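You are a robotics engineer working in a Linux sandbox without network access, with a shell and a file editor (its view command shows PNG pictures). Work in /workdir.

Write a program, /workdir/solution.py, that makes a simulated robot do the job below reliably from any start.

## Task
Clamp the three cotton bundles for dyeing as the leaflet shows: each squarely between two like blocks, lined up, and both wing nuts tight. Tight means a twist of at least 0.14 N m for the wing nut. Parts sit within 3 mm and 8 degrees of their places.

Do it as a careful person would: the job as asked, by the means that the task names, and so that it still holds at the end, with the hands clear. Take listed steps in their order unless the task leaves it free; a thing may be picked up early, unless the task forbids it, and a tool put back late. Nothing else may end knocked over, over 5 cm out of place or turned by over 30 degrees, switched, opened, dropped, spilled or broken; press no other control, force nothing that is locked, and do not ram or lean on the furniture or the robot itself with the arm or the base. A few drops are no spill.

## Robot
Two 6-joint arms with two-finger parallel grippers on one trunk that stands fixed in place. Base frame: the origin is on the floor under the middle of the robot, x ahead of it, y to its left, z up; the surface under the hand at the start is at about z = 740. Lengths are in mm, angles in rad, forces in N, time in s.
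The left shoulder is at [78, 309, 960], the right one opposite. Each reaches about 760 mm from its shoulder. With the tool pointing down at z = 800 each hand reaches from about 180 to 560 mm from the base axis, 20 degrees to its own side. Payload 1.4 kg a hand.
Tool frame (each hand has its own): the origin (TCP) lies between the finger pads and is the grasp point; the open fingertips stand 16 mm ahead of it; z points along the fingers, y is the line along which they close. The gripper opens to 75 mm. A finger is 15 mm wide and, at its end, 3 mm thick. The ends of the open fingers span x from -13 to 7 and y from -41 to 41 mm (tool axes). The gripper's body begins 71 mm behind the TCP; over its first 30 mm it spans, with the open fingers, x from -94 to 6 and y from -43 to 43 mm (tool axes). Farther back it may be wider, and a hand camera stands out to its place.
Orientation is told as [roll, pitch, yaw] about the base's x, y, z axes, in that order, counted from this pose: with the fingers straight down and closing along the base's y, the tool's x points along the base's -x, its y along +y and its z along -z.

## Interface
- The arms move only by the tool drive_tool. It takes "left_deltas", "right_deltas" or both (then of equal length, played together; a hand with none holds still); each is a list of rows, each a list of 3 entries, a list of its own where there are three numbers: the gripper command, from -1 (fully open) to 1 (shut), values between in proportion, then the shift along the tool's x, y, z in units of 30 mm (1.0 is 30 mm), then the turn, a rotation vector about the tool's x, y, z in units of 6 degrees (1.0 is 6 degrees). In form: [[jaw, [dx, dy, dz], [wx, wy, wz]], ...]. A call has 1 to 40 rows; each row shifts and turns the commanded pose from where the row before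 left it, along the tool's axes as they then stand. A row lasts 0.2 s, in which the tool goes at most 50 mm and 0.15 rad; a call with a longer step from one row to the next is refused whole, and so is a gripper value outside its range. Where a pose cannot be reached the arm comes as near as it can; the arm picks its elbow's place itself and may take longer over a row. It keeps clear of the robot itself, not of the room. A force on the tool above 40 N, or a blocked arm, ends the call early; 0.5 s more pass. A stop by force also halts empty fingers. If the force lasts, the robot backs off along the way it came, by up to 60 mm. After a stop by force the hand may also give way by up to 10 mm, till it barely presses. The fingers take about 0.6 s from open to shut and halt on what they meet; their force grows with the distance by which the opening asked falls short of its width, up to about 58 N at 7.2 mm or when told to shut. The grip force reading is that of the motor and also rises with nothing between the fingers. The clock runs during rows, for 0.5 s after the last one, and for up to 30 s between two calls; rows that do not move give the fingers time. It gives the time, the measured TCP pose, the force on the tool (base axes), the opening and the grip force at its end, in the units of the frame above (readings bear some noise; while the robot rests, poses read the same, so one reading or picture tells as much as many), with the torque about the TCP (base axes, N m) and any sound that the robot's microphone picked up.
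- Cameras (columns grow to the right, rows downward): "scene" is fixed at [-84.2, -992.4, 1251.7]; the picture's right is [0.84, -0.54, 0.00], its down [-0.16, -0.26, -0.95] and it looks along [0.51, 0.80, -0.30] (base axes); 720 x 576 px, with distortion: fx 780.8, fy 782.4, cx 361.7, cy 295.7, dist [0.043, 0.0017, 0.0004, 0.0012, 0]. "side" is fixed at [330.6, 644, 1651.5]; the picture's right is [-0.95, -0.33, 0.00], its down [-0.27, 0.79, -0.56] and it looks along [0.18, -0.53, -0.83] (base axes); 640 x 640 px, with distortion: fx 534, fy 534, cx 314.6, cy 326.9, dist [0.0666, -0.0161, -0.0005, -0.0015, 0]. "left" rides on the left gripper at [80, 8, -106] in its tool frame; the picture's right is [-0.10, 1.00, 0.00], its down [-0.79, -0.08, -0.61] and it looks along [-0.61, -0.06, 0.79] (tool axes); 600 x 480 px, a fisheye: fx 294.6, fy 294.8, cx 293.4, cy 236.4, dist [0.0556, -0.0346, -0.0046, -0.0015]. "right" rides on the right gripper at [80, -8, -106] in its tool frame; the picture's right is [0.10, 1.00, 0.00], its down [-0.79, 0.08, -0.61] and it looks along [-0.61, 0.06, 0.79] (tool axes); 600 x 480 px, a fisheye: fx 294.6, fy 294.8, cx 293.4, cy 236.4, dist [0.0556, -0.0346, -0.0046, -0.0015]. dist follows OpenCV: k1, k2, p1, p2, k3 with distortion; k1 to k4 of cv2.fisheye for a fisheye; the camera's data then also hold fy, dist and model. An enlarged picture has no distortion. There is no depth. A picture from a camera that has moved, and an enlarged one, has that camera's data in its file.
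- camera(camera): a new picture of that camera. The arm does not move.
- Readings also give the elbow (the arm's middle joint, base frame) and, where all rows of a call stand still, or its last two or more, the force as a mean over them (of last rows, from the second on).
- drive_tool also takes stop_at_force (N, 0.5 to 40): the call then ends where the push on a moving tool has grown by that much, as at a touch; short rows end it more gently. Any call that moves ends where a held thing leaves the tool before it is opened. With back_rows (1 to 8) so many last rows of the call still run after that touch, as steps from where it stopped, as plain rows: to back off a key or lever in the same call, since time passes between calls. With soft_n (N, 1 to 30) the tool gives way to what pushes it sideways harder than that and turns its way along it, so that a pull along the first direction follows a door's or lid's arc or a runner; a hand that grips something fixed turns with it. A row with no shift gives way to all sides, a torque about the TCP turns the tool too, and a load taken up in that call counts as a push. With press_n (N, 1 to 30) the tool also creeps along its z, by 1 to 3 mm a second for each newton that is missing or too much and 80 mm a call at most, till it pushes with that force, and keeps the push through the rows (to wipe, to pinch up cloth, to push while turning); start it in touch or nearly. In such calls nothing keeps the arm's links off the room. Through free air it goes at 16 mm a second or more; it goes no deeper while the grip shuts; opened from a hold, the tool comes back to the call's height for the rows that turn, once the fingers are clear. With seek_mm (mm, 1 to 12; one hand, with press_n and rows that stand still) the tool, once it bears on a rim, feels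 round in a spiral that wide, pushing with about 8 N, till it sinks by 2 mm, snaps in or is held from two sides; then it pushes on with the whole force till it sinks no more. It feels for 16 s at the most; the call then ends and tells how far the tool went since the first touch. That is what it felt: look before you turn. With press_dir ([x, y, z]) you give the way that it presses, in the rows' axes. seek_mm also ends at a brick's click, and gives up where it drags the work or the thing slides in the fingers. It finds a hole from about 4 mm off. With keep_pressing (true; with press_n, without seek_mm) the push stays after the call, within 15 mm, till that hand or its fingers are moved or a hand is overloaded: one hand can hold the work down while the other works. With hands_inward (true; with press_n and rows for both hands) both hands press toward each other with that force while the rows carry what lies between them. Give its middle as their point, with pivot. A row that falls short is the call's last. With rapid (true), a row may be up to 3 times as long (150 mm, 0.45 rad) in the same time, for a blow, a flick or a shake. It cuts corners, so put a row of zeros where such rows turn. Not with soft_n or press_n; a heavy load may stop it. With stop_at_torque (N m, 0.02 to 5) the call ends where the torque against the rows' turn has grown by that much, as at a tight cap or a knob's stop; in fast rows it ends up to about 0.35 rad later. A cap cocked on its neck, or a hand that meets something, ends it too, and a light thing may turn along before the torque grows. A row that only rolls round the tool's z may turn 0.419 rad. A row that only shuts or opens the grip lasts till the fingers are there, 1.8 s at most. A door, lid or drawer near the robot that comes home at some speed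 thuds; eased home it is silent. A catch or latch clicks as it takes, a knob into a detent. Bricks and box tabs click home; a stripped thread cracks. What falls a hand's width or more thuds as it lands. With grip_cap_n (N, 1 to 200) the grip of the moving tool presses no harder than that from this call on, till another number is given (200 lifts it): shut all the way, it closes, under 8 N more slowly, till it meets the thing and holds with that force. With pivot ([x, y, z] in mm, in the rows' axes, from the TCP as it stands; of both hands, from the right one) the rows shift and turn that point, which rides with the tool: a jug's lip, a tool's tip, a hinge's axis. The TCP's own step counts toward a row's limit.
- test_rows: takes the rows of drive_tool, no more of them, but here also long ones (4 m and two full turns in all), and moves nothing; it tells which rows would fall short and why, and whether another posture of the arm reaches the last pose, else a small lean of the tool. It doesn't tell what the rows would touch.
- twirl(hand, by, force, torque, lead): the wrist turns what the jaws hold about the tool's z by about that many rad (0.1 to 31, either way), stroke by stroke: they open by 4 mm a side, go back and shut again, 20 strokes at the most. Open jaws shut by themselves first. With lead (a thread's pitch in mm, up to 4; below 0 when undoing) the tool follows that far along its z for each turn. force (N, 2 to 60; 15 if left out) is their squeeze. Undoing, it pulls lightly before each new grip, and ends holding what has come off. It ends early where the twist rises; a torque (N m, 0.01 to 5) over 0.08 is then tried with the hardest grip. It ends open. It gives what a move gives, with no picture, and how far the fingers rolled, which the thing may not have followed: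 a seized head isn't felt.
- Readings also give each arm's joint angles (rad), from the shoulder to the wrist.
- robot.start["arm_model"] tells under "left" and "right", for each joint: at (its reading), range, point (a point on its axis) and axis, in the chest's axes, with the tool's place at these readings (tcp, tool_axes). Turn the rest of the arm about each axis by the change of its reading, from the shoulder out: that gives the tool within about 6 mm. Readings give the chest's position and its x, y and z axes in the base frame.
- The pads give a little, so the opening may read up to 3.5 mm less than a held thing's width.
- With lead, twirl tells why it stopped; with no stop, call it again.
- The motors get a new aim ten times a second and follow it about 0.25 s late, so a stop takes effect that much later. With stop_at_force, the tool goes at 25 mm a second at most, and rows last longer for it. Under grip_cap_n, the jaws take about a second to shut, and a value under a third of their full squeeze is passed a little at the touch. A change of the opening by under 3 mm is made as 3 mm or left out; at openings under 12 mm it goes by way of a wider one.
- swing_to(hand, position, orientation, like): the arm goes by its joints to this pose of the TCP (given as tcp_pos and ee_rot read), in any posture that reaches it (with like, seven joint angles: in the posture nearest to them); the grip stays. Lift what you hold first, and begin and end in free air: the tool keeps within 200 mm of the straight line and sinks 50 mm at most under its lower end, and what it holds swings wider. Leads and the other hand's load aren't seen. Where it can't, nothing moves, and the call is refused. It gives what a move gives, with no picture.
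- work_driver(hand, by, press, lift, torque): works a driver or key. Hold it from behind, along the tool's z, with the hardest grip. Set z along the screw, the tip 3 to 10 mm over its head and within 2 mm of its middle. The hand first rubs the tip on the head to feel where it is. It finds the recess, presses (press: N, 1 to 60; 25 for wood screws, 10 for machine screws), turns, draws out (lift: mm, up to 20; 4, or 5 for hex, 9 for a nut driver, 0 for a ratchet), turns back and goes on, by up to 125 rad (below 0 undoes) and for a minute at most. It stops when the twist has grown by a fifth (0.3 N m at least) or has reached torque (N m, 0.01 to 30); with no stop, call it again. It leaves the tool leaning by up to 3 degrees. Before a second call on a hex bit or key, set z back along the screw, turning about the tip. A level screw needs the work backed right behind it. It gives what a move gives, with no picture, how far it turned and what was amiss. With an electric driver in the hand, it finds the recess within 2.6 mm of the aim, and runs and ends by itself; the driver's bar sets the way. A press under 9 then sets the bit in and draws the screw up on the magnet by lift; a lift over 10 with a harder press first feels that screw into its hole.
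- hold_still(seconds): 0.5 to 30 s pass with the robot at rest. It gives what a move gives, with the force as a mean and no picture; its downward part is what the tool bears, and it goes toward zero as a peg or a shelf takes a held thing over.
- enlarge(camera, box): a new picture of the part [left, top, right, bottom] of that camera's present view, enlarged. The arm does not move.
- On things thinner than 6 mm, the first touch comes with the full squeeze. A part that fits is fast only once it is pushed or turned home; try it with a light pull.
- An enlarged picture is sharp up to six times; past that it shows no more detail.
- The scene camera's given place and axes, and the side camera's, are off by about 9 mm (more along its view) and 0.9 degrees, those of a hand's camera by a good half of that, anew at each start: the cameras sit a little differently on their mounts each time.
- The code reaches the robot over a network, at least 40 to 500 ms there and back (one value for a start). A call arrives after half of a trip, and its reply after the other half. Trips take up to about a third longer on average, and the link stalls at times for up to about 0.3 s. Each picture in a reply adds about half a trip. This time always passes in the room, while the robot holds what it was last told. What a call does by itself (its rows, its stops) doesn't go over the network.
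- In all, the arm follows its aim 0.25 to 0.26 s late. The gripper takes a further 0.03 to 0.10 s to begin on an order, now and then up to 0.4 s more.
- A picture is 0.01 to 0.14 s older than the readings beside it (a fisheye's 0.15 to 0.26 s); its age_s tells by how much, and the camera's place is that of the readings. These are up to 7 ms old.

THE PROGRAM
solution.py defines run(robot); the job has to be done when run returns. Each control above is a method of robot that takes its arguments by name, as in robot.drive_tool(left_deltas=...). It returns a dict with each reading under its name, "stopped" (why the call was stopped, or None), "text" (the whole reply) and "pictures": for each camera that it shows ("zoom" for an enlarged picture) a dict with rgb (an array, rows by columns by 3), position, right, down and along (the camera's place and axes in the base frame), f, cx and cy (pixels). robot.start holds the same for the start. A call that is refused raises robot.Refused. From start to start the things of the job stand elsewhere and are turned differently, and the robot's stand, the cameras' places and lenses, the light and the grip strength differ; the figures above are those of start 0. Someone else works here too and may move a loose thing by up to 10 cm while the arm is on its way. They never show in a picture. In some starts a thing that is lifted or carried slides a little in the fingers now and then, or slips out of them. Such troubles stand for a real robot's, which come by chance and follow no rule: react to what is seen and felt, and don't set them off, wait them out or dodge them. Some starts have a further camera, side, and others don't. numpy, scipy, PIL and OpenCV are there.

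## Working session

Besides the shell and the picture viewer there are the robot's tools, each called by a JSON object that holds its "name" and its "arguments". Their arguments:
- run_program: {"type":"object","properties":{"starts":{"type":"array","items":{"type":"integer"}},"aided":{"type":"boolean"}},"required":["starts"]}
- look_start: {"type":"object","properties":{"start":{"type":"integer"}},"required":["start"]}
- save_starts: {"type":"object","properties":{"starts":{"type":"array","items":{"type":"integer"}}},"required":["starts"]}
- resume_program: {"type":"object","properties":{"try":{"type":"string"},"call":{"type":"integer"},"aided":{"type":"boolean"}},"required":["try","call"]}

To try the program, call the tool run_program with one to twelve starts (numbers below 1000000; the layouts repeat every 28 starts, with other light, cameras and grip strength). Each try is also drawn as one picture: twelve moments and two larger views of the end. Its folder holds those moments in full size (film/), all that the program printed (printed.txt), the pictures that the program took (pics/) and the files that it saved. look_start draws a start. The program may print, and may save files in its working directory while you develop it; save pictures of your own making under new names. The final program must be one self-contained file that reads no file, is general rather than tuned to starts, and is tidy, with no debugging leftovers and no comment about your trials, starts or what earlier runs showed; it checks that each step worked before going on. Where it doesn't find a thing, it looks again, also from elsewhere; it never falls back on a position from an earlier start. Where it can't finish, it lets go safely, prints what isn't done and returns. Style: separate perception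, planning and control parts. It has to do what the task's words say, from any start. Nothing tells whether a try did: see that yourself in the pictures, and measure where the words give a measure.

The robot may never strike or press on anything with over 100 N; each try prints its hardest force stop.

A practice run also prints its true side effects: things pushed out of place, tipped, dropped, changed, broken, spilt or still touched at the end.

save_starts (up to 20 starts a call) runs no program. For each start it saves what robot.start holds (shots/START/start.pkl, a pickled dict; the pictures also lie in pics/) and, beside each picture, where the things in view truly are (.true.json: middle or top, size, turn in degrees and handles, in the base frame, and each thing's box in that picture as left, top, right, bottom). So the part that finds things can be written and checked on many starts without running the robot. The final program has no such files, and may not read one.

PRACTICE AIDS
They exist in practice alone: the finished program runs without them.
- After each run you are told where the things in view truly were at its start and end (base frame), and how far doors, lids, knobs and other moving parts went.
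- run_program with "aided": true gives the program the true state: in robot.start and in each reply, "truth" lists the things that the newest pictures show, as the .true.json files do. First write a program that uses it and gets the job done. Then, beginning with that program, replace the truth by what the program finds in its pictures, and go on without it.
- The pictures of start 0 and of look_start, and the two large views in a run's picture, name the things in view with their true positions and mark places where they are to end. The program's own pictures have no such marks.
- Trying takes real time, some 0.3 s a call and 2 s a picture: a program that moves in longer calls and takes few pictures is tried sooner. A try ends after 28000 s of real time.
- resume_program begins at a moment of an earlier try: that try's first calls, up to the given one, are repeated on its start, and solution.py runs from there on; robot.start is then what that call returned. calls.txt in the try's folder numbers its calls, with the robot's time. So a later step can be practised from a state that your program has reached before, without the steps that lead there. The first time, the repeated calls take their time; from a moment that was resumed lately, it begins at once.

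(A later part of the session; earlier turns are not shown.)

{"name": "run_program", "arguments": {"starts": [229,231,233,235,237,240,245,250], "aided": true}}

```text
start 229: the program ran to its end; ended at 530 s after 159 calls; force stops 0; side effects: none; picture: runs/063_start229/film.png
truly, at the start (base frame, mm): dye clamp base middle [361.0, 117.0, 784.0], turned -116.0 degrees; round resist block middle [311.0, 328.0, 748.0], turned -59.0 degrees; round resist block middle [478.0, 478.0, 748.0], turned -82.0 degrees; folded cotton bundle middle [477.0, -81.0, 750.0], turned -86.0 degrees; square resist block middle [288.0, 395.0, 748.0], turned -84.0 degrees; square resist block middle [401.0, 486.0, 748.0], turned -80.0 degrees; folded cotton bundle middle [392.0, -142.0, 750.0], turned -109.0 degrees; triangle resist block middle [323.0, 502.0, 748.0], turned 93.0 degrees; triangle resist block middle [374.0, 329.0, 748.0], turned -84.0 degrees; folded cotton bundle middle [535.0, -304.0, 750.0], turned -95.0 degrees; clamp bar middle [531.0, 146.0, 746.0], turned 99.0 degrees; wing nut middle [324.0, -123.0, 750.0], turned -108.0 degrees; wing nut middle [415.0, -236.0, 750.0], turned -37.0 degrees
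truly, at the end (base frame, mm): dye clamp base middle [361.0, 117.0, 784.0], turned -116.0 degrees; round resist block middle [311.0, 328.0, 748.0], turned -59.0 degrees; round resist block middle [440.0, 258.0, 757.0], turned 176.0 degrees; folded cotton bundle middle [477.0, -81.0, 750.0], turned -86.0 degrees; square resist block middle [288.0, 395.0, 748.0], turned -84.0 degrees; square resist block middle [401.0, 486.0, 748.0], turned -80.0 degrees; folded cotton bundle middle [392.0, -142.0, 750.0], turned -109.0 degrees; triangle resist block middle [323.0, 502.0, 748.0], turned 93.0 degrees; triangle resist block middle [374.0, 329.0, 748.0], turned -84.0 degrees; folded cotton bundle middle [535.0, -304.0, 750.0], turned -95.0 degrees; clamp bar middle [531.0, 146.0, 746.0], turned 99.0 degrees; wing nut middle [324.0, -123.0, 750.0], turned -108.0 degrees; wing nut middle [415.0, -236.0, 750.0], turned -37.0 degrees; centre medallion middle [355.0, -715.0, 744.0], turned -90.0 degrees
28 DROP round3 row 18/30 at [417 219 854] base [-120    7] -> (([440, 258, 757]), 38)
Stopped: no way to move the round.
Not done: the lower round block is not in place; the lower square block is not in place; the lower triangle block is not in place; the bundle on the round block is not in place; the bundle on the square block is not in place; the bundle on the triangle block is not in place; the upper round block is not in place; the upper square block is not in place; the upper triangle block is not in place; the bar is not in place; the wing nut by the round blocks is not in place; the wing nut by the triangle blocks is not in place; the wing nut by the round blocks is not tight; the wing nut by the triangle blocks is not tight.

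calls 159 sim 529.5 cpu 149 missing []

start 231: the program ran to its end; ended at 2155 s after 845 calls; force stops 0; side effects: none; picture: runs/063_start231/film.png
truly, at the start (base frame, mm): dye clamp base middle [444.0, 219.0, 784.0], turned 77.0 degrees; round resist block middle [299.0, 427.0, 748.0], turned -97.0 degrees; round resist block middle [449.0, 488.0, 748.0], turned -133.0 degrees; folded cotton bundle middle [539.0, -17.0, 750.0], turned -28.0 degrees; square resist block middle [269.0, 492.0, 748.0], turned -49.0 degrees; square resist block middle [501.0, 591.0, 748.0], turned 49.0 degrees; folded cotton bundle middle [451.0, -48.0, 750.0], turned -62.0 degrees; triangle resist block middle [421.0, 618.0, 748.0], turned -56.0 degrees; triangle resist block middle [364.0, 425.0, 748.0], turned -73.0 degrees; folded cotton bundle middle [438.0, -232.0, 750.0], turned -90.0 degrees; clamp bar middle [581.0, 341.0, 746.0], turned -93.0 degrees; wing nut middle [369.0, -64.0, 750.0], turned -64.0 degrees; wing nut middle [319.0, -66.0, 750.0], turned -71.0 degrees
truly, at the end (base frame, mm): dye clamp base middle [445.0, 217.0, 784.0], turned 76.0 degrees; round resist block middle [426.0, 143.0, 796.0], turned 166.0 degrees; round resist block middle [427.0, 143.0, 760.0], turned 85.0 degrees; folded cotton bundle middle [445.0, 217.0, 778.0], turned -14.0 degrees; square resist block middle [444.0, 217.0, 796.0], turned -14.0 degrees; square resist block middle [445.0, 216.0, 760.0], turned -15.0 degrees; folded cotton bundle middle [427.0, 142.0, 778.0], turned 76.0 degrees; triangle resist block middle [472.0, 294.0, 796.0], turned -44.0 degrees; triangle resist block middle [471.0, 293.0, 760.0], turned -44.0 degrees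; folded cotton bundle middle [463.0, 291.0, 778.0], turned 76.0 degrees; clamp bar middle [445.0, 217.0, 810.0], turned 76.0 degrees; wing nut middle [413.0, 90.0, 832.0], turned 145.0 degrees; wing nut middle [476.0, 343.0, 832.0], turned 4.0 degrees; centre medallion middle [355.0, -665.0, 744.0], turned -90.0 degrees; red fabric petal middle [301.0, -765.0, 746.0], turned -88.0 degrees; blue fabric petal middle [406.0, -766.0, 746.0], turned -79.0 degrees
173 DROP bundle6 row 6/17 at [440  96 855] base [-118  -27] -> (([455,  40, 758]), 19)
Not done: the wing nut by the round blocks is not tight; the wing nut by the triangle blocks is not tight.
ro(-0 -0|0) sq(-1 -0|-1) tr(-1 0|-0) bu(-1 -1|0) bu(0 0|0) bu(0 0|0) ro(-0 1|-0) sq(-0 1|0) tr(-0 -0|-0) ba(0 0|0) nu(-1 0|832) nu(-0 0|832)
calls 845 sim 2154.3 cpu 359 missing []

start 233: the program ran to its end; ended at 2842 s after 993 calls; force stops 0; side effects: none; picture: runs/063_start233/film.png
truly, at the start (base frame, mm): dye clamp base middle [384.0, 201.0, 784.0], turned 53.0 degrees; round resist block middle [352.0, 422.0, 748.0], turned -126.0 degrees; round resist block middle [492.0, 451.0, 748.0], turned -138.0 degrees; folded cotton bundle middle [440.0, -50.0, 750.0], turned 139.0 degrees; square resist block middle [336.0, 491.0, 748.0], turned -49.0 degrees; square resist block middle [418.0, 604.0, 748.0], turned 114.0 degrees; folded cotton bundle middle [529.0, -31.0, 750.0], turned 41.0 degrees; triangle resist block middle [258.0, 567.0, 748.0], turned -71.0 degrees; triangle resist block middle [419.0, 416.0, 748.0], turned -177.0 degrees; folded cotton bundle middle [536.0, -197.0, 750.0], turned 27.0 degrees; clamp bar middle [570.0, 184.0, 746.0], turned -78.0 degrees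; wing nut middle [279.0, -34.0, 750.0], turned -114.0 degrees; wing nut middle [341.0, -63.0, 750.0], turned -85.0 degrees
truly, at the end (base frame, mm): dye clamp base middle [384.0, 201.0, 784.0], turned 53.0 degrees; round resist block middle [337.0, 141.0, 760.0], turned -100.0 degrees; round resist block middle [492.0, 451.0, 748.0], turned -138.0 degrees; folded cotton bundle middle [374.0, 96.0, 760.0], turned -144.0 degrees; square resist block middle [384.0, 200.0, 760.0], turned -37.0 degrees; square resist block middle [418.0, 604.0, 748.0], turned 114.0 degrees; folded cotton bundle middle [337.0, 141.0, 778.0], turned 52.0 degrees; triangle resist block middle [428.0, 262.0, 760.0], turned 52.0 degrees; triangle resist block middle [419.0, 416.0, 748.0], turned -177.0 degrees; folded cotton bundle middle [384.0, 201.0, 778.0], turned 143.0 degrees; clamp bar middle [278.0, 542.0, 746.0], turned 89.0 degrees; wing nut middle [279.0, -34.0, 750.0], turned -114.0 degrees; wing nut middle [341.0, -63.0, 750.0], turned -85.0 degrees; centre medallion middle [355.0, -665.0, 744.0], turned -90.0 degrees; red fabric petal middle [301.0, -765.0, 746.0], turned -88.0 degrees; blue fabric petal middle [406.0, -766.0, 746.0], turned -79.0 degrees
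152 DROP bundle6 row 14/24 at [350 128 805] base [-77 -24] -> (([373,  97, 760]), 19)
Stopped: no bundle is found.
Not done: the bundle on the triangle block is not in place; the upper round block is not in place; the upper square block is not in place; the upper triangle block is not in place; the bar is not in place; the wing nut by the round blocks is not in place; the wing nut by the triangle blocks is not in place; the wing nut by the round blocks is not tight; the wing nut by the triangle blocks is not tight.
ro(-0 1|-0) sq(-1 -1|0) tr(-1 -1|-1) bu(-0 1|-1) bu(0 -0|0)
calls 993 sim 2842.1 cpu 584 missing ['bundle']

start 235: the program ran to its end; ended at 2559 s after 1075 calls; force stops 0; side effects: none; picture: runs/063_start235/film.png
truly, at the start (base frame, mm): dye clamp base middle [358.0, 109.0, 784.0], turned -22.0 degrees; round resist block middle [305.0, 344.0, 748.0], turned -114.0 degrees; round resist block middle [502.0, 472.0, 748.0], turned 134.0 degrees; folded cotton bundle middle [461.0, -37.0, 750.0], turned -70.0 degrees; square resist block middle [318.0, 488.0, 748.0], turned -67.0 degrees; square resist block middle [414.0, 598.0, 748.0], turned -84.0 degrees; folded cotton bundle middle [441.0, -164.0, 750.0], turned -125.0 degrees; triangle resist block middle [289.0, 558.0, 748.0], turned -27.0 degrees; triangle resist block middle [426.0, 452.0, 748.0], turned -94.0 degrees; folded cotton bundle middle [529.0, -280.0, 750.0], turned 150.0 degrees; clamp bar middle [565.0, 252.0, 746.0], turned -83.0 degrees; wing nut middle [390.0, -69.0, 750.0], turned -92.0 degrees; wing nut middle [330.0, -44.0, 750.0], turned 37.0 degrees
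truly, at the end (base frame, mm): dye clamp base middle [419.0, 179.0, 784.0], turned -76.0 degrees; round resist block middle [401.0, 252.0, 796.0], turned -94.0 degrees; round resist block middle [400.0, 253.0, 760.0], turned 64.0 degrees; folded cotton bundle middle [400.0, 253.0, 778.0], turned -167.0 degrees; square resist block middle [419.0, 178.0, 796.0], turned -76.0 degrees; square resist block middle [418.0, 178.0, 760.0], turned -77.0 degrees; folded cotton bundle middle [419.0, 178.0, 778.0], turned -76.0 degrees; triangle resist block middle [431.0, 98.0, 760.0], turned 163.0 degrees; triangle resist block middle [432.0, 98.0, 796.0], turned 164.0 degrees; folded cotton bundle middle [436.0, 105.0, 778.0], turned -166.0 degrees; clamp bar middle [420.0, 178.0, 810.0], turned -76.0 degrees; wing nut middle [417.0, 256.0, 825.0], turned -13.0 degrees; wing nut middle [434.0, 305.0, 751.0], turned 50.0 degrees; centre medallion middle [355.0, -665.0, 744.0], turned -90.0 degrees; red fabric petal middle [301.0, -765.0, 746.0], turned -88.0 degrees; blue fabric petal middle [406.0, -766.0, 746.0], turned -79.0 degrees
262 DROP square1 row 15/20 at [416 189 829] base [-3  3] -> (([418, 187, 796]), 0)
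461 DROP nut11 row 29/33 at [385 309 859] base [-127    1] -> (([399, 306, 829]), 53)
505 DROP nut12 row 14/22 at [386 313 864] base [-133    3] -> (([399, 306, 829]), 53)
Stopped: the nut is not where it was.
Not done: the wing nut by the round blocks is not in place; the wing nut by the triangle blocks is not in place; the wing nut by the round blocks is not tight; the wing nut by the triangle blocks is not tight.
ro(-0 -1|-0) sq(1 -1|-1) tr(0 -1|-1) bu(-0 -1|-1) bu(1 -0|0) bu(-0 -1|0) ro(1 0|0) sq(1 -0|0) tr(0 0|0) ba(1 1|0)
calls 1075 sim 2558.8 cpu 303 missing ['nut', 'nut']

start 237: the program ran to its end; ended at 937 s after 492 calls; force stops 0; side effects: none; picture: runs/063_start237/film.png
truly, at the start (base frame, mm): dye clamp base middle [375.0, 284.0, 784.0], turned -44.0 degrees; round resist block middle [272.0, 473.0, 748.0], turned -65.0 degrees; round resist block middle [503.0, 486.0, 748.0], turned -96.0 degrees; folded cotton bundle middle [485.0, 108.0, 750.0], turned -81.0 degrees; square resist block middle [252.0, 574.0, 748.0], turned -6.0 degrees; square resist block middle [459.0, 661.0, 748.0], turned 91.0 degrees; folded cotton bundle middle [519.0, -19.0, 750.0], turned -88.0 degrees; triangle resist block middle [266.0, 639.0, 748.0], turned -74.0 degrees; triangle resist block middle [418.0, 520.0, 748.0], turned -104.0 degrees; folded cotton bundle middle [342.0, -165.0, 750.0], turned -61.0 degrees; clamp bar middle [572.0, 227.0, 746.0], turned -92.0 degrees; wing nut middle [331.0, 40.0, 750.0], turned 57.0 degrees; wing nut middle [392.0, -4.0, 750.0], turned -91.0 degrees
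truly, at the end (base frame, mm): dye clamp base middle [398.0, 301.0, 784.0], turned -54.0 degrees; round resist block middle [353.0, 363.0, 796.0], turned -147.0 degrees; round resist block middle [353.0, 363.0, 760.0], turned -146.0 degrees; folded cotton bundle middle [353.0, 363.0, 778.0], turned -145.0 degrees; square resist block middle [397.0, 300.0, 760.0], turned -54.0 degrees; square resist block middle [398.0, 300.0, 796.0], turned 125.0 degrees; folded cotton bundle middle [442.0, 239.0, 778.0], turned -145.0 degrees; triangle resist block middle [439.0, 230.0, 796.0], turned -174.0 degrees; triangle resist block middle [439.0, 230.0, 760.0], turned -175.0 degrees; folded cotton bundle middle [398.0, 301.0, 778.0], turned 36.0 degrees; clamp bar middle [398.0, 302.0, 810.0], turned -54.0 degrees; wing nut middle [322.0, 407.0, 832.0], turned 22.0 degrees; wing nut middle [473.0, 196.0, 832.0], turned 167.0 degrees; centre medallion middle [355.0, -565.0, 744.0], turned -90.0 degrees; red fabric petal middle [301.0, -665.0, 746.0], turned -88.0 degrees; blue fabric petal middle [406.0, -666.0, 746.0], turned -79.0 degrees
91 DROP triangle5 row 12/18 at [437 242 793] base [73 -1] -> (([443, 235, 764]), 0)
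Not done: the wing nut by the round blocks is not tight; the wing nut by the triangle blocks is not tight.
ro(-1 0|-0) sq(0 -1|0) tr(0 -1|-1) bu(-1 0|-1) bu(0 0|0) bu(0 -1|-1) ro(-1 0|0) sq(1 -1|-1) tr(0 -1|0) ba(-1 1|0) nu(-0 1|832) nu(-1 -1|832)
calls 492 sim 936.7 cpu 160 missing []

start 240: the program ran to its end; ended at 1176 s after 685 calls; force stops 0; side effects: none; picture: runs/063_start240/film.png
truly, at the start (base frame, mm): dye clamp base middle [407.0, 151.0, 784.0], turned -75.0 degrees; round resist block middle [296.0, 253.0, 748.0], turned -99.0 degrees; round resist block middle [460.0, 444.0, 748.0], turned -107.0 degrees; folded cotton bundle middle [468.0, -59.0, 750.0], turned -38.0 degrees; square resist block middle [310.0, 347.0, 748.0], turned -100.0 degrees; square resist block middle [432.0, 558.0, 748.0], turned -124.0 degrees; folded cotton bundle middle [394.0, -169.0, 750.0], turned -118.0 degrees; triangle resist block middle [349.0, 481.0, 748.0], turned -73.0 degrees; triangle resist block middle [385.0, 371.0, 748.0], turned 3.0 degrees; folded cotton bundle middle [370.0, -302.0, 750.0], turned -113.0 degrees; clamp bar middle [575.0, 74.0, 746.0], turned 103.0 degrees; wing nut middle [318.0, -29.0, 750.0], turned -179.0 degrees; wing nut middle [307.0, -160.0, 750.0], turned -45.0 degrees
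truly, at the end (base frame, mm): dye clamp base middle [386.0, 148.0, 784.0], turned -84.0 degrees; round resist block middle [378.0, 223.0, 796.0], turned 19.0 degrees; round resist block middle [378.0, 225.0, 760.0], turned 163.0 degrees; folded cotton bundle middle [394.0, 72.0, 778.0], turned 5.0 degrees; square resist block middle [385.0, 148.0, 796.0], turned -174.0 degrees; square resist block middle [386.0, 148.0, 760.0], turned -85.0 degrees; folded cotton bundle middle [378.0, 225.0, 778.0], turned -175.0 degrees; triangle resist block middle [386.0, 68.0, 760.0], turned 156.0 degrees; triangle resist block middle [385.0, 77.0, 796.0], turned -145.0 degrees; folded cotton bundle middle [386.0, 147.0, 778.0], turned 5.0 degrees; clamp bar middle [386.0, 148.0, 810.0], turned 95.0 degrees; wing nut middle [398.0, 19.0, 832.0], turned 41.0 degrees; wing nut middle [373.0, 278.0, 832.0], turned -3.0 degrees; centre medallion middle [355.0, -715.0, 744.0], turned -90.0 degrees; red fabric petal middle [301.0, -815.0, 746.0], turned -88.0 degrees
Not done: the wing nut by the round blocks is not tight; the wing nut by the triangle blocks is not tight.
ro(-1 0|0) sq(0 0|-1) tr(-2 -1|-0) bu(-1 0|-1) bu(1 -0|-1) bu(0 0|-1) ro(1 -0|-0) sq(-0 -1|0) tr(-11 -7|59) ba(0 0|-1) nu(-1 1|832) nu(-0 -2|832)
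calls 685 sim 1176.0 cpu 244 missing []

start 245: the program ran to its end; ended at 1220 s after 598 calls; force stops 0; side effects: none; picture: runs/063_start245/film.png
truly, at the start (base frame, mm): dye clamp base middle [363.0, 205.0, 784.0], turned -81.0 degrees; round resist block middle [304.0, 409.0, 748.0], turned 117.0 degrees; round resist block middle [406.0, 547.0, 748.0], turned -23.0 degrees; folded cotton bundle middle [386.0, 6.0, 750.0], turned -101.0 degrees; square resist block middle [272.0, 519.0, 748.0], turned 111.0 degrees; square resist block middle [514.0, 560.0, 748.0], turned -133.0 degrees; folded cotton bundle middle [418.0, -101.0, 750.0], turned -79.0 degrees; triangle resist block middle [456.0, 649.0, 748.0], turned -36.0 degrees; triangle resist block middle [421.0, 445.0, 748.0], turned -55.0 degrees; folded cotton bundle middle [533.0, -161.0, 750.0], turned -105.0 degrees; clamp bar middle [524.0, 73.0, 746.0], turned 90.0 degrees; wing nut middle [277.0, -48.0, 750.0], turned -101.0 degrees; wing nut middle [341.0, -73.0, 750.0], turned -63.0 degrees
truly, at the end (base frame, mm): dye clamp base middle [361.0, 205.0, 784.0], turned -81.0 degrees; round resist block middle [348.0, 280.0, 796.0], turned 68.0 degrees; round resist block middle [349.0, 280.0, 760.0], turned -128.0 degrees; folded cotton bundle middle [349.0, 279.0, 778.0], turned -81.0 degrees; square resist block middle [361.0, 204.0, 796.0], turned 99.0 degrees; square resist block middle [360.0, 205.0, 760.0], turned -171.0 degrees; folded cotton bundle middle [360.0, 204.0, 778.0], turned 99.0 degrees; triangle resist block middle [367.0, 123.0, 760.0], turned 159.0 degrees; triangle resist block middle [375.0, 130.0, 796.0], turned -81.0 degrees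; folded cotton bundle middle [372.0, 131.0, 778.0], turned 9.0 degrees; clamp bar middle [361.0, 204.0, 810.0], turned 99.0 degrees; wing nut middle [381.0, 76.0, 832.0], turned 146.0 degrees; wing nut middle [341.0, 333.0, 832.0], turned -172.0 degrees; centre medallion middle [355.0, -615.0, 744.0], turned -90.0 degrees; red fabric petal middle [301.0, -715.0, 746.0], turned -88.0 degrees; blue fabric petal middle [406.0, -716.0, 746.0], turned -79.0 degrees
160 DROP bundle7 row 29/33 at [360 201 803] base [1 1] -> (([365, 209, 778]), 0)
232 DROP bundle8 row 25/33 at [368 131 855] base [72 -3] -> (([392, 108, 774]), 13)
365 DROP square1 row 17/20 at [360 203 824] base [ 0 -1] -> (([362, 206, 760]), 0)
Not done: the wing nut by the round blocks is not tight; the wing nut by the triangle blocks is not tight.
ro(0 -0|-0) sq(-0 -1|0) tr(1 0|0) bu(1 -0|0) bu(1 -1|0) bu(-1 -1|0) ro(-0 -1|-0) sq(1 -0|0) tr(0 -0|0) ba(1 -0|0) nu(0 0|832) nu(1 -0|832)
calls 598 sim 1219.1 cpu 193 missing []

start 250: the program ran to its end; ended at 3590 s after 1585 calls; force stops 0; side effects: none; picture: runs/063_start250/film.png
truly, at the start (base frame, mm): dye clamp base middle [433.0, 333.0, 784.0], turned -145.0 degrees; round resist block middle [350.0, 509.0, 748.0], turned -52.0 degrees; round resist block middle [431.0, 606.0, 748.0], turned -3.0 degrees; folded cotton bundle middle [502.0, 93.0, 750.0], turned -92.0 degrees; square resist block middle [330.0, 604.0, 748.0], turned -48.0 degrees; square resist block middle [515.0, 662.0, 748.0], turned -60.0 degrees; folded cotton bundle middle [589.0, -35.0, 750.0], turned -89.0 degrees; triangle resist block middle [430.0, 708.0, 748.0], turned -1.0 degrees; triangle resist block middle [420.0, 532.0, 748.0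], turned -81.0 degrees; folded cotton bundle middle [367.0, -144.0, 750.0], turned 157.0 degrees; clamp bar middle [461.0, 165.0, 746.0], turned 3.0 degrees; wing nut middle [411.0, 54.0, 750.0], turned -156.0 degrees; wing nut middle [306.0, -26.0, 750.0], turned -43.0 degrees
truly, at the end (base frame, mm): dye clamp base middle [392.0, 371.0, 784.0], turned -121.0 degrees; round resist block middle [433.0, 435.0, 760.0], turned -32.0 degrees; round resist block middle [432.0, 435.0, 796.0], turned 124.0 degrees; folded cotton bundle middle [432.0, 436.0, 778.0], turned -32.0 degrees; square resist block middle [392.0, 370.0, 760.0], turned -122.0 degrees; square resist block middle [392.0, 370.0, 796.0], turned -121.0 degrees; folded cotton bundle middle [353.0, 305.0, 778.0], turned -32.0 degrees; triangle resist block middle [349.0, 314.0, 760.0], turned -1.0 degrees; triangle resist block middle [354.0, 304.0, 796.0], turned -121.0 degrees; folded cotton bundle middle [391.0, 371.0, 778.0], turned 59.0 degrees; clamp bar middle [392.0, 370.0, 810.0], turned 59.0 degrees; wing nut middle [508.0, 419.0, 746.0], turned 9.0 degrees; wing nut middle [460.0, 482.0, 832.0], turned 26.0 degrees; centre medallion middle [405.0, -565.0, 744.0], turned -90.0 degrees; red fabric petal middle [351.0, -665.0, 746.0], turned -88.0 degrees; blue fabric petal middle [456.0, -666.0, 746.0], turned -79.0 degrees
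47 DROP round0 row 9/12 at [435 437 788] base [-77   0] -> (([431, 437, 760]), 0)
113 DROP square1 row 20/24 at [397 371 789] base [0 0] -> (([392, 372, 760]), 0)
214 DROP bundle8 row 17/20 at [436 436 806] base [-76   0] -> (([434, 443, 778]), 0)
362 DROP round3 row 5/15 at [442 493 852] base [-128  -23] -> (([432, 436, 760]), 0)
545 DROP nut12 row 24/38 at [490 401 848] base [-74  65] -> (([508, 419, 746]), 111)
Stopped: no nut is found.
Not done: the wing nut by the triangle blocks is not in place; the wing nut by the round blocks is not tight; the wing nut by the triangle blocks is not tight.
ro(0 2|0) sq(1 1|-1) tr(0 -0|0) bu(-0 1|-1) bu(1 -1|0) bu(1 1|-1) ro(1 1|0) sq(1 1|0) tr(1 -0|0) ba(1 1|0) nu(-0 1|832)
calls 1585 sim 3590.1 cpu 478 missing ['nut']
```

```bash
cd /workdir; grep -E "DROP|TROUBLE in (fill|pos)|> (take|set_down|bring)|CHECKPOINT (slide|draw)" runs/063_start233/log.txt | cut -c1-120 | sed -n 1,48p; for d in runs/063_*; do grep -c DROP $d/log.txt; done | tr '\n' ' '
```

```text
[19 47s] > take round0 left
[30 69s] DROP round0 row 4/18 at [371 312 789] base [85 70] -> (array([375, 362, 748]), 0)
[30 69s] TROUBLE in fill dropped
[33 72s] > take round0 left
[62 108s] > take square1 left
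[91 146s] > take triangle2 left
[100 167s] DROP triangle2 row 10/22 at [412 360 851] base [146  65] -> (array([419, 416, 748]), 0)
[100 167s] TROUBLE in fill dropped
[122 236s] > take triangle2 left
[143 269s] > take bundle6 left
[152 296s] DROP bundle6 row 14/24 at [350 128 805] base [-77 -24] -> (array([373,  97, 760]), 19)
[152 296s] TROUBLE in fill dropped
[192 418s] > take bundle6 left
[198 431s] TROUBLE in fill the bundle is not where it was
[234 546s] > take bundle6 left
[240 562s] TROUBLE in fill the bundle is not where it was
[277 681s] > take bundle6 left
[283 695s] TROUBLE in fill the bundle is not where it was
[299 751s] > take bundle7 left
[321 783s] > bring bundle6  
[321 783s] CHECKPOINT draw_in bundle6  
[323 790s] TROUBLE in fill the bundle is not where it was
[362 911s] > bring bundle8  
[362 911s] > take bundle8 right
[367 924s] > set_down bundle8 
[374 939s] > take bundle8 left
[394 979s] > take bundle8 left
[417 1018s] > take bundle8 left
[449 1071s] TROUBLE in fill no bundle is found
[487 1187s] TROUBLE in fill no bundle is found
[524 1304s] TROUBLE in fill no bundle is found
[561 1422s] TROUBLE in fill no bundle is found
[599 1558s] TROUBLE in fill no bundle is found
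[635 1675s] TROUBLE in fill no bundle is found
[672 1794s] TROUBLE in fill no bundle is found
[708 1911s] TROUBLE in fill no bundle is found
[748 2051s] TROUBLE in fill no bundle is found
[786 2172s] TROUBLE in fill no bundle is found
[822 2287s] TROUBLE in fill no bundle is found
[859 2402s] TROUBLE in fill no bundle is found
[898 2540s] TROUBLE in fill no bundle is found
[934 2656s] > bring bar9 
[934 2656s] > take bar9 left
[940 2680s] > set_down bar9 
[948 2698s] CHECKPOINT slide_base 
[951 2713s] TROUBLE in fill the base is not where it was
[990 2835s] TROUBLE in fill no bundle is found
1 8 3 8 5 5 7 6 
```

```bash
cd /workdir; awk -F'[][ ]' '$2>=897 && $2<=953' runs/063_start233/log.txt | grep -E "base 10|TROUBLE|> " | cut -c1-150 | head -40; awk -F'[][ ]' '$2>=186 && $2<=199' runs/063_start233/log.txt | grep -E "bundle 6" | cut -c1-150
```

```text
[898 2540s] TROUBLE in fill no bundle is found
[898 2540s] > recover
[901 2550s]   measure #1499 base 10 FAIL sup 0.21 shown 0.53 d 313 (4.3 -0.5 0.1|2.3 -2.8 4.0) 
[904 2560s]   measure #1507 base 10 FAIL sup 0.19 shown 0.68 d 464 (-5.5 9.0 19.3|2.2 0.4 -1.0) 
[907 2570s]   measure #1510 base 10 FAIL sup 0.21 shown 0.32 d 248 (-16.0 14.5 5.6|1.4 4.2 -6.7) 
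[910 2582s]   measure #1516 base 10 FAIL sup 0.15 shown 0.47 d 406 (2.9 8.7 10.8|4.4 -1.4 -0.6) 
[913 2592s]   measure #1522 base 10 FAIL sup 0.14 shown 0.38 d 376 (5.0 -6.1 3.9|-1.0 -2.5 2.9) 
[917 2603s]   measure #1528 base 10 FAIL sup 0.24 shown 0.31 d 287 (-8.3 4.6 -2.8|0.2 0.4 1.2) 
[920 2615s]   measure #1534 base 10 FAIL sup 0.20 shown 0.63 d 382 (8.4 11.9 9.9|3.2 -2.7 -0.4) 
[923 2625s]   measure #1540 base 10 FAIL sup 0.26 shown 0.45 d 360 (-2.6 -4.4 -3.1|0.2 -0.7 1.8) 
[931 2645s]   measure #1550 base 10 FAIL sup 0.14 shown 0.21 d 269 (1.7 2.9 2.1|0.1 0.3 0.3) 
[934 2656s] > bring bar9 
[934 2656s] > take bar9 left
[937 2672s]   measure #1554 base 10 FAIL sup 0.11 shown 0.34 d 223 (5.2 3.9 -3.0|0.3 -0.7 0.0) 
[940 2680s] > set_down bar9 
[951 2713s]   measure #1559 base 10 FAIL sup 0.26 shown 0.33 d 298 (2.5 14.5 7.7|0.4 -0.2 8.4) 
[951 2713s] TROUBLE in slide_base the base is not where it was
[951 2713s] TROUBLE in fill the base is not where it was
[951 2713s] > recover
[953 2716s]   adopt #1565 base 10 FAIL sup 0.58 shown 0.37 d 304 (1.8 -16.6 26.6|0.3 -0.8 -4.5) 
[189 407s]   adopt #337 bundle 6 FAIL sup 0.58 shown 1.00 d 297 (5.4 1.3 -0.6|-0.3 -0.1 2.2) 
[196 427s]   measure #345 bundle 6 FAIL sup 0.29 shown 0.97 d 177 (-0.8 5.1 3.5|-0.3 -2.7 -0.3) 
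[198 431s]   measure #346 bundle 6 FAIL sup 0.42 shown 1.00 d 218 (5.8 7.8 5.0|6.4 -2.6 -0.1) 
```

```bash
cd /workdir; grep -E "base 10|TROUBLE in fill" runs/063_start233/log.txt | awk -F'[][ ]' '$2>=560 && $2<=900' | cut -c1-125 | awk '{print}' | awk 'NR%1==0' | grep -nE "TROUBLE|OK" | cut -c1-130 | tail -42
```

```text
1:[561 1422s] TROUBLE in fill no bundle is found
2:[564 1431s]   measure #940 base 10 OK sup 0.92 shown 0.62 d 283 (0.7 -0.1 0.5|-0.2 0.1 -0.0) err [-9.7  2.9  1. ] -0.2
9:[599 1558s] TROUBLE in fill no bundle is found
19:[635 1675s] TROUBLE in fill no bundle is found
29:[672 1794s] TROUBLE in fill no bundle is found
38:[708 1911s] TROUBLE in fill no bundle is found
39:[711 1920s]   measure #1179 base 10 OK sup 0.80 shown 0.77 d 280 (-24.0 2.8 -1.6|-7.3 1.6 30.6) err [-22.9 -16.6   4.3] -1.8
47:[748 2051s] TROUBLE in fill no bundle is found
57:[786 2172s] TROUBLE in fill no bundle is found
67:[822 2287s] TROUBLE in fill no bundle is found
77:[859 2402s] TROUBLE in fill no bundle is found
78:[862 2411s]   measure #1424 base 10 OK sup 0.92 shown 0.52 d 281 (-0.1 -1.0 1.8|-3.4 1.1 -0.0) err [  9.2 -40.3  -4.6] 1.6
87:[898 2540s] TROUBLE in fill no bundle is found
```

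```bash
cd /workdir; awk -F'[][ ]' '$2>=561 && $2<=575' runs/063_start233/log.txt | cut -c1-150 | head -50
```

```text
[561 1422s] CHECKPOINT fill bundle on the triangle block
[561 1422s] TROUBLE in fill no bundle is found
[561 1422s] > recover
[562 1427s] drive_tool right 18  [322.5, -421.2, 936.3] F [0.33, -0.11, 0.51] T [0.02, -0.02, -0.02] w 74.6 0.1 J -0.45 0.04 0.00 1.95 0.93 1.56 0.08 
[563 1431s] drive_tool left 17  [383.2, 170.4, 926.4] F [-0.54, 0.25, 0.0] T [0.01, 0.02, 0.02] w 74.7 0.1 J 0.39 0.21 0.00 1.79 0.85 1.59 -0.05 
[564 1431s]   measure #940 base 10 OK sup 0.92 shown 0.62 d 283 (0.7 -0.1 0.5|-0.2 0.1 -0.0) err [-9.7  2.9  1. ] -0.2
[564 1431s]   measure #941 bundle 8 OK sup 0.95 shown 1.00 d 257 (-0.0 -0.1 -0.8|-0.1 0.1 0.1) onbase est (-0.1 -0.1 28.4 yaw 90.2 tilt 1.2) true (0.0
[564 1431s]   measure #942 triangle 2 OK sup 0.95 shown 0.74 d 296 (-0.3 -0.4 -0.9|0.0 0.0 -0.2) onbase est (75.1 -4.7 11.7 yaw -0.2 tilt 0.5) true (7
[564 1431s]   measure #943 bundle 7 OK sup 0.93 shown 1.00 d 255 (0.0 -0.1 0.2|0.1 0.4 -0.2) onbase est (-76.7 0.7 28.3 yaw -0.2 tilt 0.6) true (-76.2
[564 1431s]   adopt #944 round 3 OK sup 0.95 shown 0.75 d 405 (0.6 0.2 2.0|-0.0 -0.9 0.1) err [-10.6   1.7  -0. ] -0.3
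[564 1431s]   adopt #945 bundle 6 FAIL sup 0.83 shown 0.56 d 297 (-1.3 11.9 9.2|-0.2 4.2 5.5) 
[564 1431s]   adopt #946 bar 9 OK sup 0.97 shown 0.97 d 385 (-0.8 -5.3 -0.5|-1.3 -0.0 -0.0) err [-14.4   1.9  -0. ] 0.2
[565 1431s]   adopt #947 nut 11 OK sup 0.78 shown 1.00 d 367 (8.8 -0.5 7.6|1.4 0.8 -25.1) err [-8.8 -1.7  0. ] -0.2
[566 1431s]   adopt #948 nut 12 OK sup 0.79 shown 1.00 d 390 (9.7 -3.5 3.4|0.9 0.2 9.3) err [-7.1  0.   0. ] 0.9
[567 1446s] drive_tool left 17  [319.1, 414.2, 935.5] F [-0.16, 0.23, 0.66] T [0.03, 0.04, -0.02] w 74.7 0.0 J -0.40 -0.02 0.00 2.01 0.89 1.60 -0.02 
[568 1450s] drive_tool right 17  [382.8, -179.8, 926.7] F [0.5, 0.79, 0.87] T [0.0, 0.0, 0.02] w 74.6 0.0 J 0.34 0.24 0.00 1.76 0.91 1.55 0.06 
[569 1450s]   measure #951 bundle 7 OK sup 0.81 shown 0.75 d 444 (7.0 -43.6 -32.7|6.6 -3.7 -26.8) onbase est (-76.7 0.7 28.3 yaw -0.2 tilt 0.5) true (
[570 1457s] drive_tool right 18  [327.0, -441.1, 904.7] F [0.32, 0.11, 1.14] T [0.01, 0.04, 0.0] w 74.6 0.0 J -0.50 0.13 0.00 1.97 0.83 1.58 0.16 
[571 1461s] drive_tool left 19  [490.0, 136.4, 910.4] F [0.52, -0.21, 0.55] T [0.03, 0.02, 0.01] w 74.7 0.1 J 0.37 0.66 0.00 1.22 0.98 1.59 -0.02 
[572 1461s]   measure #954 bar 9 OK sup 0.97 shown 0.98 d 303 (3.7 -2.9 -1.2|-0.7 -0.1 -0.0) err [ -6.3 -13.2  -0.1] -1.3
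[572 1461s]   measure #955 base 10 FAIL sup 0.28 shown 0.23 d 258 (0.4 6.4 -3.9|-2.1 -2.5 1.7) 
[572 1461s]   adopt #956 bundle 6 FAIL sup 0.46 shown 1.00 d 381 (11.8 -3.2 1.1|0.2 -0.1 -14.7) 
[573 1469s] drive_tool left 20  [315.9, 433.4, 934.5] F [0.55, 0.72, 0.59] T [-0.01, -0.02, 0.01] w 74.7 0.1 J -0.46 -0.01 0.00 2.00 0.87 1.59 -0.06 
[574 1474s] drive_tool right 20  [502.2, -159.1, 878.0] F [0.11, 0.24, 1.02] T [-0.03, 0.07, 0.01] w 74.6 0.0 J 0.30 0.76 0.00 1.18 0.98 1.58 0.15 
[575 1474s]   measure #962 bundle 7 OK sup 0.52 shown 0.47 d 393 (-2.7 -3.4 -11.0|-0.2 -0.5 -1.7) onbase est (-76.7 0.7 28.3 yaw -0.2 tilt 0.5) true (
[575 1474s]   measure #964 bar 9 OK sup 0.68 shown 0.91 d 442 (15.8 29.3 25.7|-2.8 -1.9 8.6) err [-21.4 -11.5  -0.2] 4.5
[575 1474s]   measure #965 triangle 2 FAIL sup 0.08 shown 1.00 d 423 (-5.3 -26.1 22.3|-0.0 -2.7 -2.7) 
[575 1474s]   measure #966 bundle 8 FAIL sup 0.13 shown 0.84 d 432 (21.3 -1.7 -6.0|-3.3 -1.6 6.5) 
[575 1474s]   measure #967 base 10 FAIL sup 0.15 shown 0.37 d 475 (23.4 49.5 -3.2|9.2 -6.3 -1.2) 
```

```bash
cd /workdir; sed -n 1,400p dev/p2_vision.py
```

```text
# ======================================================================================
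# Perception: fitting shapes to pictures
# ======================================================================================

def ramp(value, low, high):
    return np.clip((value - low) / (high - low), 0, 1)


def colour_share(rgb, name):
    """How much each pixel looks like the named kind of part, or like the table (0 to 1)."""
    r, g, b = np.moveaxis(rgb, -1, 0)
    top = rgb.max(-1) + 8
    if name == 'table':
        return ramp((np.minimum(g, b) - r) / top, 0.08, 0.20) * ramp((b - g) / top, 0.36, 0.24)
    if name == 'round':
        return ramp((r - g) / top, 0.15, 0.45) * ramp((g - b) / (np.abs(r - b) + 8), 0.22, 0.12)
    if name == 'square':
        return ramp((np.minimum(r, g) - b) / top, 0.28, 0.42) * ramp((r - g) / top, 0.32, 0.22)
    if name == 'triangle':
        return ramp((b - np.maximum(r, g)) / top, 0.16, 0.34)
    if name == 'bundle':
        return ramp((top - 8 - rgb.min(-1)) / top, 0.25, 0.13) * ramp(top, 70, 110)
    if name == 'bar':
        return ramp((r - g) / top, 0.03, 0.18) * ramp((g - b) / (np.abs(r - b) + 4), 0.03, 0.13)
    if name == 'finger':
        return ramp(top, 75, 45)
    if name == 'base':
        return ramp((r - g) / top, -0.14, -0.04) * ramp(top, 50, 80)
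    return 1 - colour_share(rgb, 'table')


def sample(image, uv):
    uv = np.ascontiguousarray(uv, np.float32)
    return cv2.remap(image, uv[..., 0], uv[..., 1], cv2.INTER_LINEAR, borderMode=cv2.BORDER_REPLICATE)


class View:
    """A picture with its lens.  Whatever stands in `screens` hides the things behind it."""

    def __init__(self, picture):
        self.rgb = np.asarray(picture['rgb'], np.float32)
        self.focal = np.array([picture['f'], picture.get('fy', picture['f'])])
        self.centre = np.array([picture['cx'], picture['cy']])
        self.fisheye = picture['dist'] if picture.get('model') == 'fisheye' else None
        self.size = np.array(self.rgb.shape[1::-1])
        axes = np.column_stack([picture['right'], picture['down'], picture['along']])
        self.pose = pose(Rotation.from_matrix(axes).as_matrix(), picture['position'])
        self.screens = []                # (shape, pose in the camera's frame, margin)
        self.depth_error = 0.0           # of a distance told from a thing's size, as a share of it
        self._shares = {}

    def _fisheye_radius(self, angle):
        return angle * np.polyval([*self.fisheye[::-1], 1.0], angle * angle)

    def pixels(self, points):
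        """Pixels of points given in the camera's frame."""
        if self.fisheye is None:
            return points[..., :2] / np.maximum(points[..., 2:], 1e-3) * self.focal + self.centre
        radius = np.hypot(points[..., 0], points[..., 1]) + 1e-9
        angle = np.minimum(np.arctan2(radius, points[..., 2]), 1.25)
        return points[..., :2] * (self._fisheye_radius(angle) / radius)[..., None] * self.focal + self.centre

    def rays(self, uv):
        flat = (np.asarray(uv, float) - self.centre) / self.focal
        if self.fisheye is None:
            return unit(np.concatenate([flat, np.ones_like(flat[..., :1])], -1))
        angles = np.linspace(0, 1.25, 200)
        angle = np.interp(np.linalg.norm(flat, axis=-1), self._fisheye_radius(angles), angles)
        return np.concatenate([unit(flat) * np.sin(angle)[..., None], np.cos(angle)[..., None]], -1)

    def on_level(self, uv, z):
        """Where in the room the pixels' lines of sight come down to the height z."""
        rays = self.rays(uv) @ self.pose[:3, :3].T
        return self.pose[:3, 3] + rays * ((z - self.pose[2, 3]) / np.minimum(rays[..., 2:], -1e-3))

    def scale(self, point):
        """Pixels to a millimetre at a point in the camera's frame."""
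        return self.focal[0] / length(point)

    def shows(self, points, border=4):
        """Which of the points in the camera's frame lie in the picture and are not hidden."""
        uv = self.pixels(points)
        seen = ((uv >= border) & (uv < self.size - border)).all(1) & (unit(points)[:, 2] > 0.5)
        for shape, place, margin in self.screens:
            back = inverse(place)
            seen &= ~shape.hides(back[:3, 3], apply(back, points), margin)
        return seen

    def share(self, name):
        if name not in self._shares:
            self._shares[name] = colour_share(cv2.GaussianBlur(self.rgb, (0, 0), 0.8), name)
        return self._shares[name]


@dataclass
class Edges:
    """The edge points of a shape that a view shows; normals point outward on the outline."""
    points: np.ndarray
    uv: np.ndarray
    normals: np.ndarray
    outline: np.ndarray
    half_widths: np.ndarray              # in pixels, where a point is the middle of a rod
    shown: float                         # their share of all the edges that face the camera


def project_edges(view, shape, place):
    rows = shape.edges(inverse(place)[:3, 3])
    seen = view.shows(apply(place, rows[:, :3]))
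    points, tangents, outward, radii = np.split(rows[seen], (3, 6, 9), axis=1)
    in_camera = apply(place, points)
    uv = view.pixels(in_camera)
    along = unit(view.pixels(apply(place, points + 0.1 * tangents)) - uv)
    normals = along[:, ::-1] * (1, -1)
    side = ((view.pixels(apply(place, points + 0.1 * outward)) - uv) * normals).sum(1)
    normals[side < 0] *= -1
    sideways = unit(np.cross(in_camera, tangents @ place[:3, :3].T))
    half_widths = np.abs(((view.pixels(in_camera + radii * sideways) - uv) * normals).sum(1))
    return Edges(points, uv, normals, outward.any(1), half_widths, float(seen.mean()))


def colour_slope(view, uv, normals, offsets):
    """The colour along each normal at evenly spaced offsets, and its rate of change."""
    line = uv[:, None] + normals[:, None] * offsets[:, None]
    along = (normals[:, ::-1] * (1, -1))[:, None]
    profile = sum(sample(view.rgb, line + k * along) for k in (-1.2, 0, 1.2)) / 3
    step = offsets[1] - offsets[0]
    return profile, gaussian_filter1d(profile, 0.8 / step, axis=1, order=1) / step


def edge_strength(view, uv, normals, offsets):
    profile, slope = colour_slope(view, uv, normals, offsets)
    return np.linalg.norm(slope, axis=2) * np.sqrt(150 / (profile.max(2) + 25))


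def rod_strength(view, uv, normals, half_widths, offsets):
    """How well a grey strip of the given width on a coloured ground fits at each offset."""
    def colour_at(across):
        line = uv[:, None] + normals[:, None] * (offsets + across[:, None])[..., None]
        along = (normals[:, ::-1] * (1, -1))[:, None]
        rgb = sum(sample(view.rgb, line + k * along) for k in (-1.5, 0, 1.5)) / 3
        return (rgb - rgb.mean(2, keepdims=True)) / (rgb.mean(2, keepdims=True) + 60)

    gap = 0.8 + 0.15 * half_widths
    steps = []
    for side in (-1, 1):
        inner, outer = (np.linalg.norm(colour_at(side * (0.93 * half_widths + k * gap)), axis=2) for k in (-1, 1))
        steps.append(np.maximum(outer - inner, 0))
    return gaussian_filter1d(150 * np.sqrt(steps[0] * steps[1]), 1.5, axis=1)


def find_edges(view, shape, edges, reach):
    """The offset along its normal to the picture's edge for each edge point, and its weight."""
    offsets = np.arange(-reach - 2, reach + 2.01, 0.5)
    strength = edge_strength(view, edges.uv, edges.normals, offsets)
    rods = edges.half_widths > 0
    if rods.any():
        strength[rods] = rod_strength(view, edges.uv[rods], edges.normals[rods], edges.half_widths[rods], offsets)
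    peaks = (strength >= np.roll(strength, 1, 1)) & (strength > np.roll(strength, -1, 1))
    peaks &= np.abs(offsets) <= reach
    merit = np.minimum(strength, 12 + 0.25 * strength) * peaks
    if edges.outline.any():
        line = edges.uv[:, None] + edges.normals[:, None] * offsets[:, None]
        inner, outer = (sample(view.share(shape.name), line + k * edges.normals[:, None]) for k in (-2.5, 2.5))
        merit *= np.where(edges.outline[:, None], 0.3 + np.clip(inner - outer, -0.25, 0.7), 1)
    best = np.argmax(merit * np.exp(-(offsets / reach) ** 2), axis=1).clip(1, len(offsets) - 2)
    rows = np.arange(len(best))
    a, b, c = (strength[rows, best + k] for k in (-1, 0, 1))
    fine = np.clip(0.5 * (a - c) / np.minimum(a - 2 * b + c, -1e-6), -1, 1)
    return offsets[best] + 0.5 * fine, ramp(merit[rows, best], 1.5, 8)


@dataclass
class Fit:
    """A shape's pose in a camera's frame, and what the picture says of a small twist from there."""
    place: np.ndarray
    support: float                       # the share of its edge points that lie on an edge
    shown: float
    information: np.ndarray
    pull: np.ndarray                     # the information times the twist that the picture asks for

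    def blur(self, covariance):
        """Allow for a further error of the fit."""
        damping = np.linalg.inv(np.eye(6) + self.information @ covariance)
        self.information, self.pull = damping @ self.information, damping @ self.pull


def edge_jacobian(view, edges, place):
    """The edge points' pixels, and how they move with a twist and with a swelling of the outline."""
    uv = view.pixels(apply(place, edges.points))
    slopes = np.stack([((view.pixels(apply(place, edges.points + 0.05 * axis)) - uv) * edges.normals).sum(1)
                       for axis in np.eye(3)], 1) / 0.05
    return uv, np.c_[slopes, np.cross(edges.points, slopes), edges.outline]


def shared_error(view, edges, place, grain):
    """The covariance of the error that blur and glare give to a fit, however many points it has."""
    middle = edges.points.mean(0)
    sight = middle - inverse(place)[:3, 3]
    angle = 2.5 * grain / np.ptp(edges.uv, axis=0).max()
    covariance = np.diag([(0.7 * grain / view.scale(sight)) ** 2] * 3 + [angle ** 2] * 3)
    covariance[:3, :3] += np.outer(sight, sight) * (angle ** 2 + view.depth_error ** 2)
    return adjoint(shift(*middle)) @ covariance @ adjoint(shift(*middle)).T


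def refine(view, shape, place, anchor, doubt, reach):
    """Fit the shape's edges to the picture's; `doubt` is the covariance about `anchor`, in its axes."""
    prior = np.linalg.inv(doubt)
    for reach in [*np.geomspace(reach, 2.5, 2 + int(2.5 * math.log(reach / 2.5))), 2.0]:
        edges = project_edges(view, shape, place)
        if len(edges.uv) < 12:
            return Fit(place, 0.0, edges.shown, np.zeros((6, 6)), np.zeros(6))
        grain = 0.3 + 0.08 * view.scale(apply(place, edges.points).mean(0))
        offsets, weights = find_edges(view, shape, edges, reach)
        targets = edges.uv + offsets[:, None] * edges.normals
        swelling = 0.0
        for scale in (0.6 * reach, 0.35 * reach, 0.3 * reach):
            uv, jacobian = edge_jacobian(view, edges, place)
            misses = ((targets - uv) * edges.normals).sum(1)
            trust = weights / (1 + ((misses - swelling * edges.outline) / max(scale, grain)) ** 2)
            weighted = jacobian * trust[:, None] / (4 * grain ** 2)
            full, pull = weighted.T @ jacobian, weighted.T @ misses
            stiffness = full[6, 6] + 1 / grain ** 2
            information = full[:6, :6] - np.outer(full[6, :6], full[6, :6]) / stiffness
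            reduced = pull[:6] - full[6, :6] * pull[6] / stiffness
            step = np.linalg.solve(information + prior, reduced + prior @ twist_between(place, anchor))
            swelling = (pull[6] - full[6, :6] @ step) / stiffness
            place = place @ twist_pose(step)
    close = np.exp(-((misses - swelling * edges.outline) / (0.5 + 2 * grain)) ** 2)
    fit = Fit(place, float(np.mean(weights * close)), edges.shown, information, reduced - information @ step)
    fit.blur(shared_error(view, edges, place, grain))
    return fit


def slide_to_match(view, shape, place, reach):
    """Slide the shape across the picture by up to `reach` pixels; gives the best score and pose."""
    edges = project_edges(view, shape, place)
    if len(edges.uv) < 12:
        return -1.0, place
    some = np.flatnonzero(edges.half_widths == 0)[::max(1, len(edges.uv) // 110)]
    uv, normals, outline = edges.uv[some], edges.normals[some], edges.outline[some]
    step = max(1.0, reach / 20)
    grid = np.arange(-reach, reach + 0.01, step)
    slides = np.stack(np.meshgrid(grid, grid), -1).reshape(-1, 2)
    at = uv[:, None] + slides
    gap = (1.0 + step) * normals[:, None]
    across = np.linalg.norm(sample(view.rgb, at + gap) - sample(view.rgb, at - gap), axis=2)
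    gap = gap[..., ::-1] * (1, -1)
    along = np.linalg.norm(sample(view.rgb, at + gap) - sample(view.rgb, at - gap), axis=2)
    score = ramp(across - along, 4, 40).mean(0)
    if outline.any():
        at, gap = at[outline], (2.0 + step) * normals[outline, None]
        share = view.share(shape.name)
        score += (sample(share, at - gap) - sample(share, at + gap)).mean(0)
    score *= 1 - 0.1 * (slides ** 2).sum(1) / reach ** 2
    best = int(np.argmax(score))
    middle = uv.mean(0)
    before, after = view.rays([middle, middle + slides[best]])
    distance = length(apply(place, edges.points).mean(0))
    return float(score[best]), shift(*(after - before) * distance) @ place


def match(view, shape, expected, doubt):
    """The best fit of the shape about its expected pose in the camera's frame."""
    scale = view.scale(expected[:3, 3])
    slide = np.clip(3.5 * scale * math.sqrt(np.linalg.eigvalsh(doubt[:3, :3])[-1]), 5, 130)
    yaw_range = min(2.5 * math.sqrt(doubt[5, 5]), shape.symmetry / 2)
    count = int(yaw_range / max(5 / (scale * shape.radius), 0.05 if shape.radius > 60 else 0.2) + 0.5)
    slid = [slide_to_match(view, shape, expected @ turn(z=yaw), slide)
            for yaw in np.linspace(-yaw_range, yaw_range, 2 * count + 3)[1:-1]]
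    turning = math.sqrt(np.trace(doubt[3:5, 3:5]) + min(doubt[5, 5], 0.05 ** 2))
    reach = np.clip(scale * shape.radius * 2 * turning + slide / 15, 4, 20)
    starts = [place for _, place in sorted(slid, key=lambda s: -s[0])[:3]]
    fits = [refine(view, shape, start, expected, 4 * doubt, reach) for start in starts]
    if max(fit.support for fit in fits) < 0.85:
        # With a long reach, two edges that lie side by side may both be drawn to the stronger one.
        fits += [refine(view, shape, start, expected, 4 * doubt, 3.0) for start in (starts[0], expected)]
    return max(fits, key=lambda fit: fit.support)


def colour_match(view, shape, place):
    """How far the shape's upper face, or else all that lies inside its outline, has the shape's colour."""
    points = shape.solids[0].points
    middle, matches = points.mean(0), []
    for inside in (points[points[:, 2] > points[:, 2].max() - 0.1] * (0.8, 0.8, 1), middle + 0.8 * (points - middle)):
        inside = apply(place, inside)
        inside = inside[view.shows(inside)]
        if shape.coloured and len(inside):
            matches.append(float(sample(view.share(shape.name), view.pixels(inside)[None]).mean()))
    return max(matches, default=1.0)


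def patches(view, shape):
    """Poses in the room for the patches that have the shape's colour and size and lie on the table."""
    mask = (view.share(shape.name) > 0.5).astype(np.uint8)
    if shape is NUT:
        # Steel has no colour of its own, so the yellow rule that is printed on the table is cut out.
        mask[cv2.dilate(view.share('square'), np.ones((7, 7))) > 0.4] = 0
        mask = cv2.morphologyEx(mask, cv2.MORPH_CLOSE, np.ones((3, 3)))
    else:
        mask = cv2.morphologyEx(mask, cv2.MORPH_OPEN, np.ones((7, 7) if shape is BASE else (3, 3)))
    long, short = np.sort(np.ptp(shape.corners[:, :2], axis=0))[::-1]
    least = 0.4 if shape is NUT else 0.75
    count, labels, stats, _ = cv2.connectedComponentsWithStats(mask)
    for label in np.flatnonzero(stats[1:, cv2.CC_STAT_AREA] >= 25) + 1:
        patch = (labels == label).astype(np.uint8)
        around = cv2.dilate(patch, np.ones((11, 11))) > cv2.dilate(patch, np.ones((5, 5)))
        ground = view.on_level(np.argwhere(patch)[:, ::-1], TABLE_Z + 12)
        middle, sides, angle = cv2.minAreaRect(ground[:, :2].astype(np.float32))
        if (view.share('table')[around].mean() > 0.45
                and least * long < max(sides) < 1.2 * long + 35 and least * short < min(sides) < 1.2 * short + 35):
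            yield level_pose(*middle, TABLE_Z, angle * DEG + (math.pi / 2 if sides[1] > sides[0] else 0))


def best_cover(view, shape):
    """The pose in the room at which the shape best covers its own colour, even where that runs on into other things."""
    def plane(xs, ys, z):
        return np.stack(np.meshgrid(xs, ys, z), -1)[:, :, 0]

    ground = plane(np.arange(150, 760, 5), np.arange(-760, 760, 5), TABLE_Z + 12)
    points = apply(inverse(view.pose), ground)
    contrast = sample(view.share(shape.name) - view.share('table'), view.pixels(points))
    contrast *= view.shows(points.reshape(-1, 3)).reshape(contrast.shape)
    steps = math.ceil(shape.radius / 5) + 4
    near, options = 5 * np.arange(-steps, steps + 1), []
    for yaw in np.arange(0, min(shape.symmetry, math.pi), 10 / shape.radius):
        distance = shape.solids[0].distance(apply(turn(z=-yaw), plane(near, near, 6)))
        inside, about = distance < 0, np.abs(distance - 13) < 7
        scores = cv2.filter2D(contrast, -1, inside / inside.sum() - about / about.sum(), borderType=cv2.BORDER_CONSTANT)
        options.append((scores.max(), level_pose(*ground.reshape(-1, 3)[scores.argmax(), :2], TABLE_Z, yaw)))
    score, place = max(options, key=lambda option: option[0])
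    return [place] if score > (0.9 if shape.radius > 60 else 1.15) else []
```

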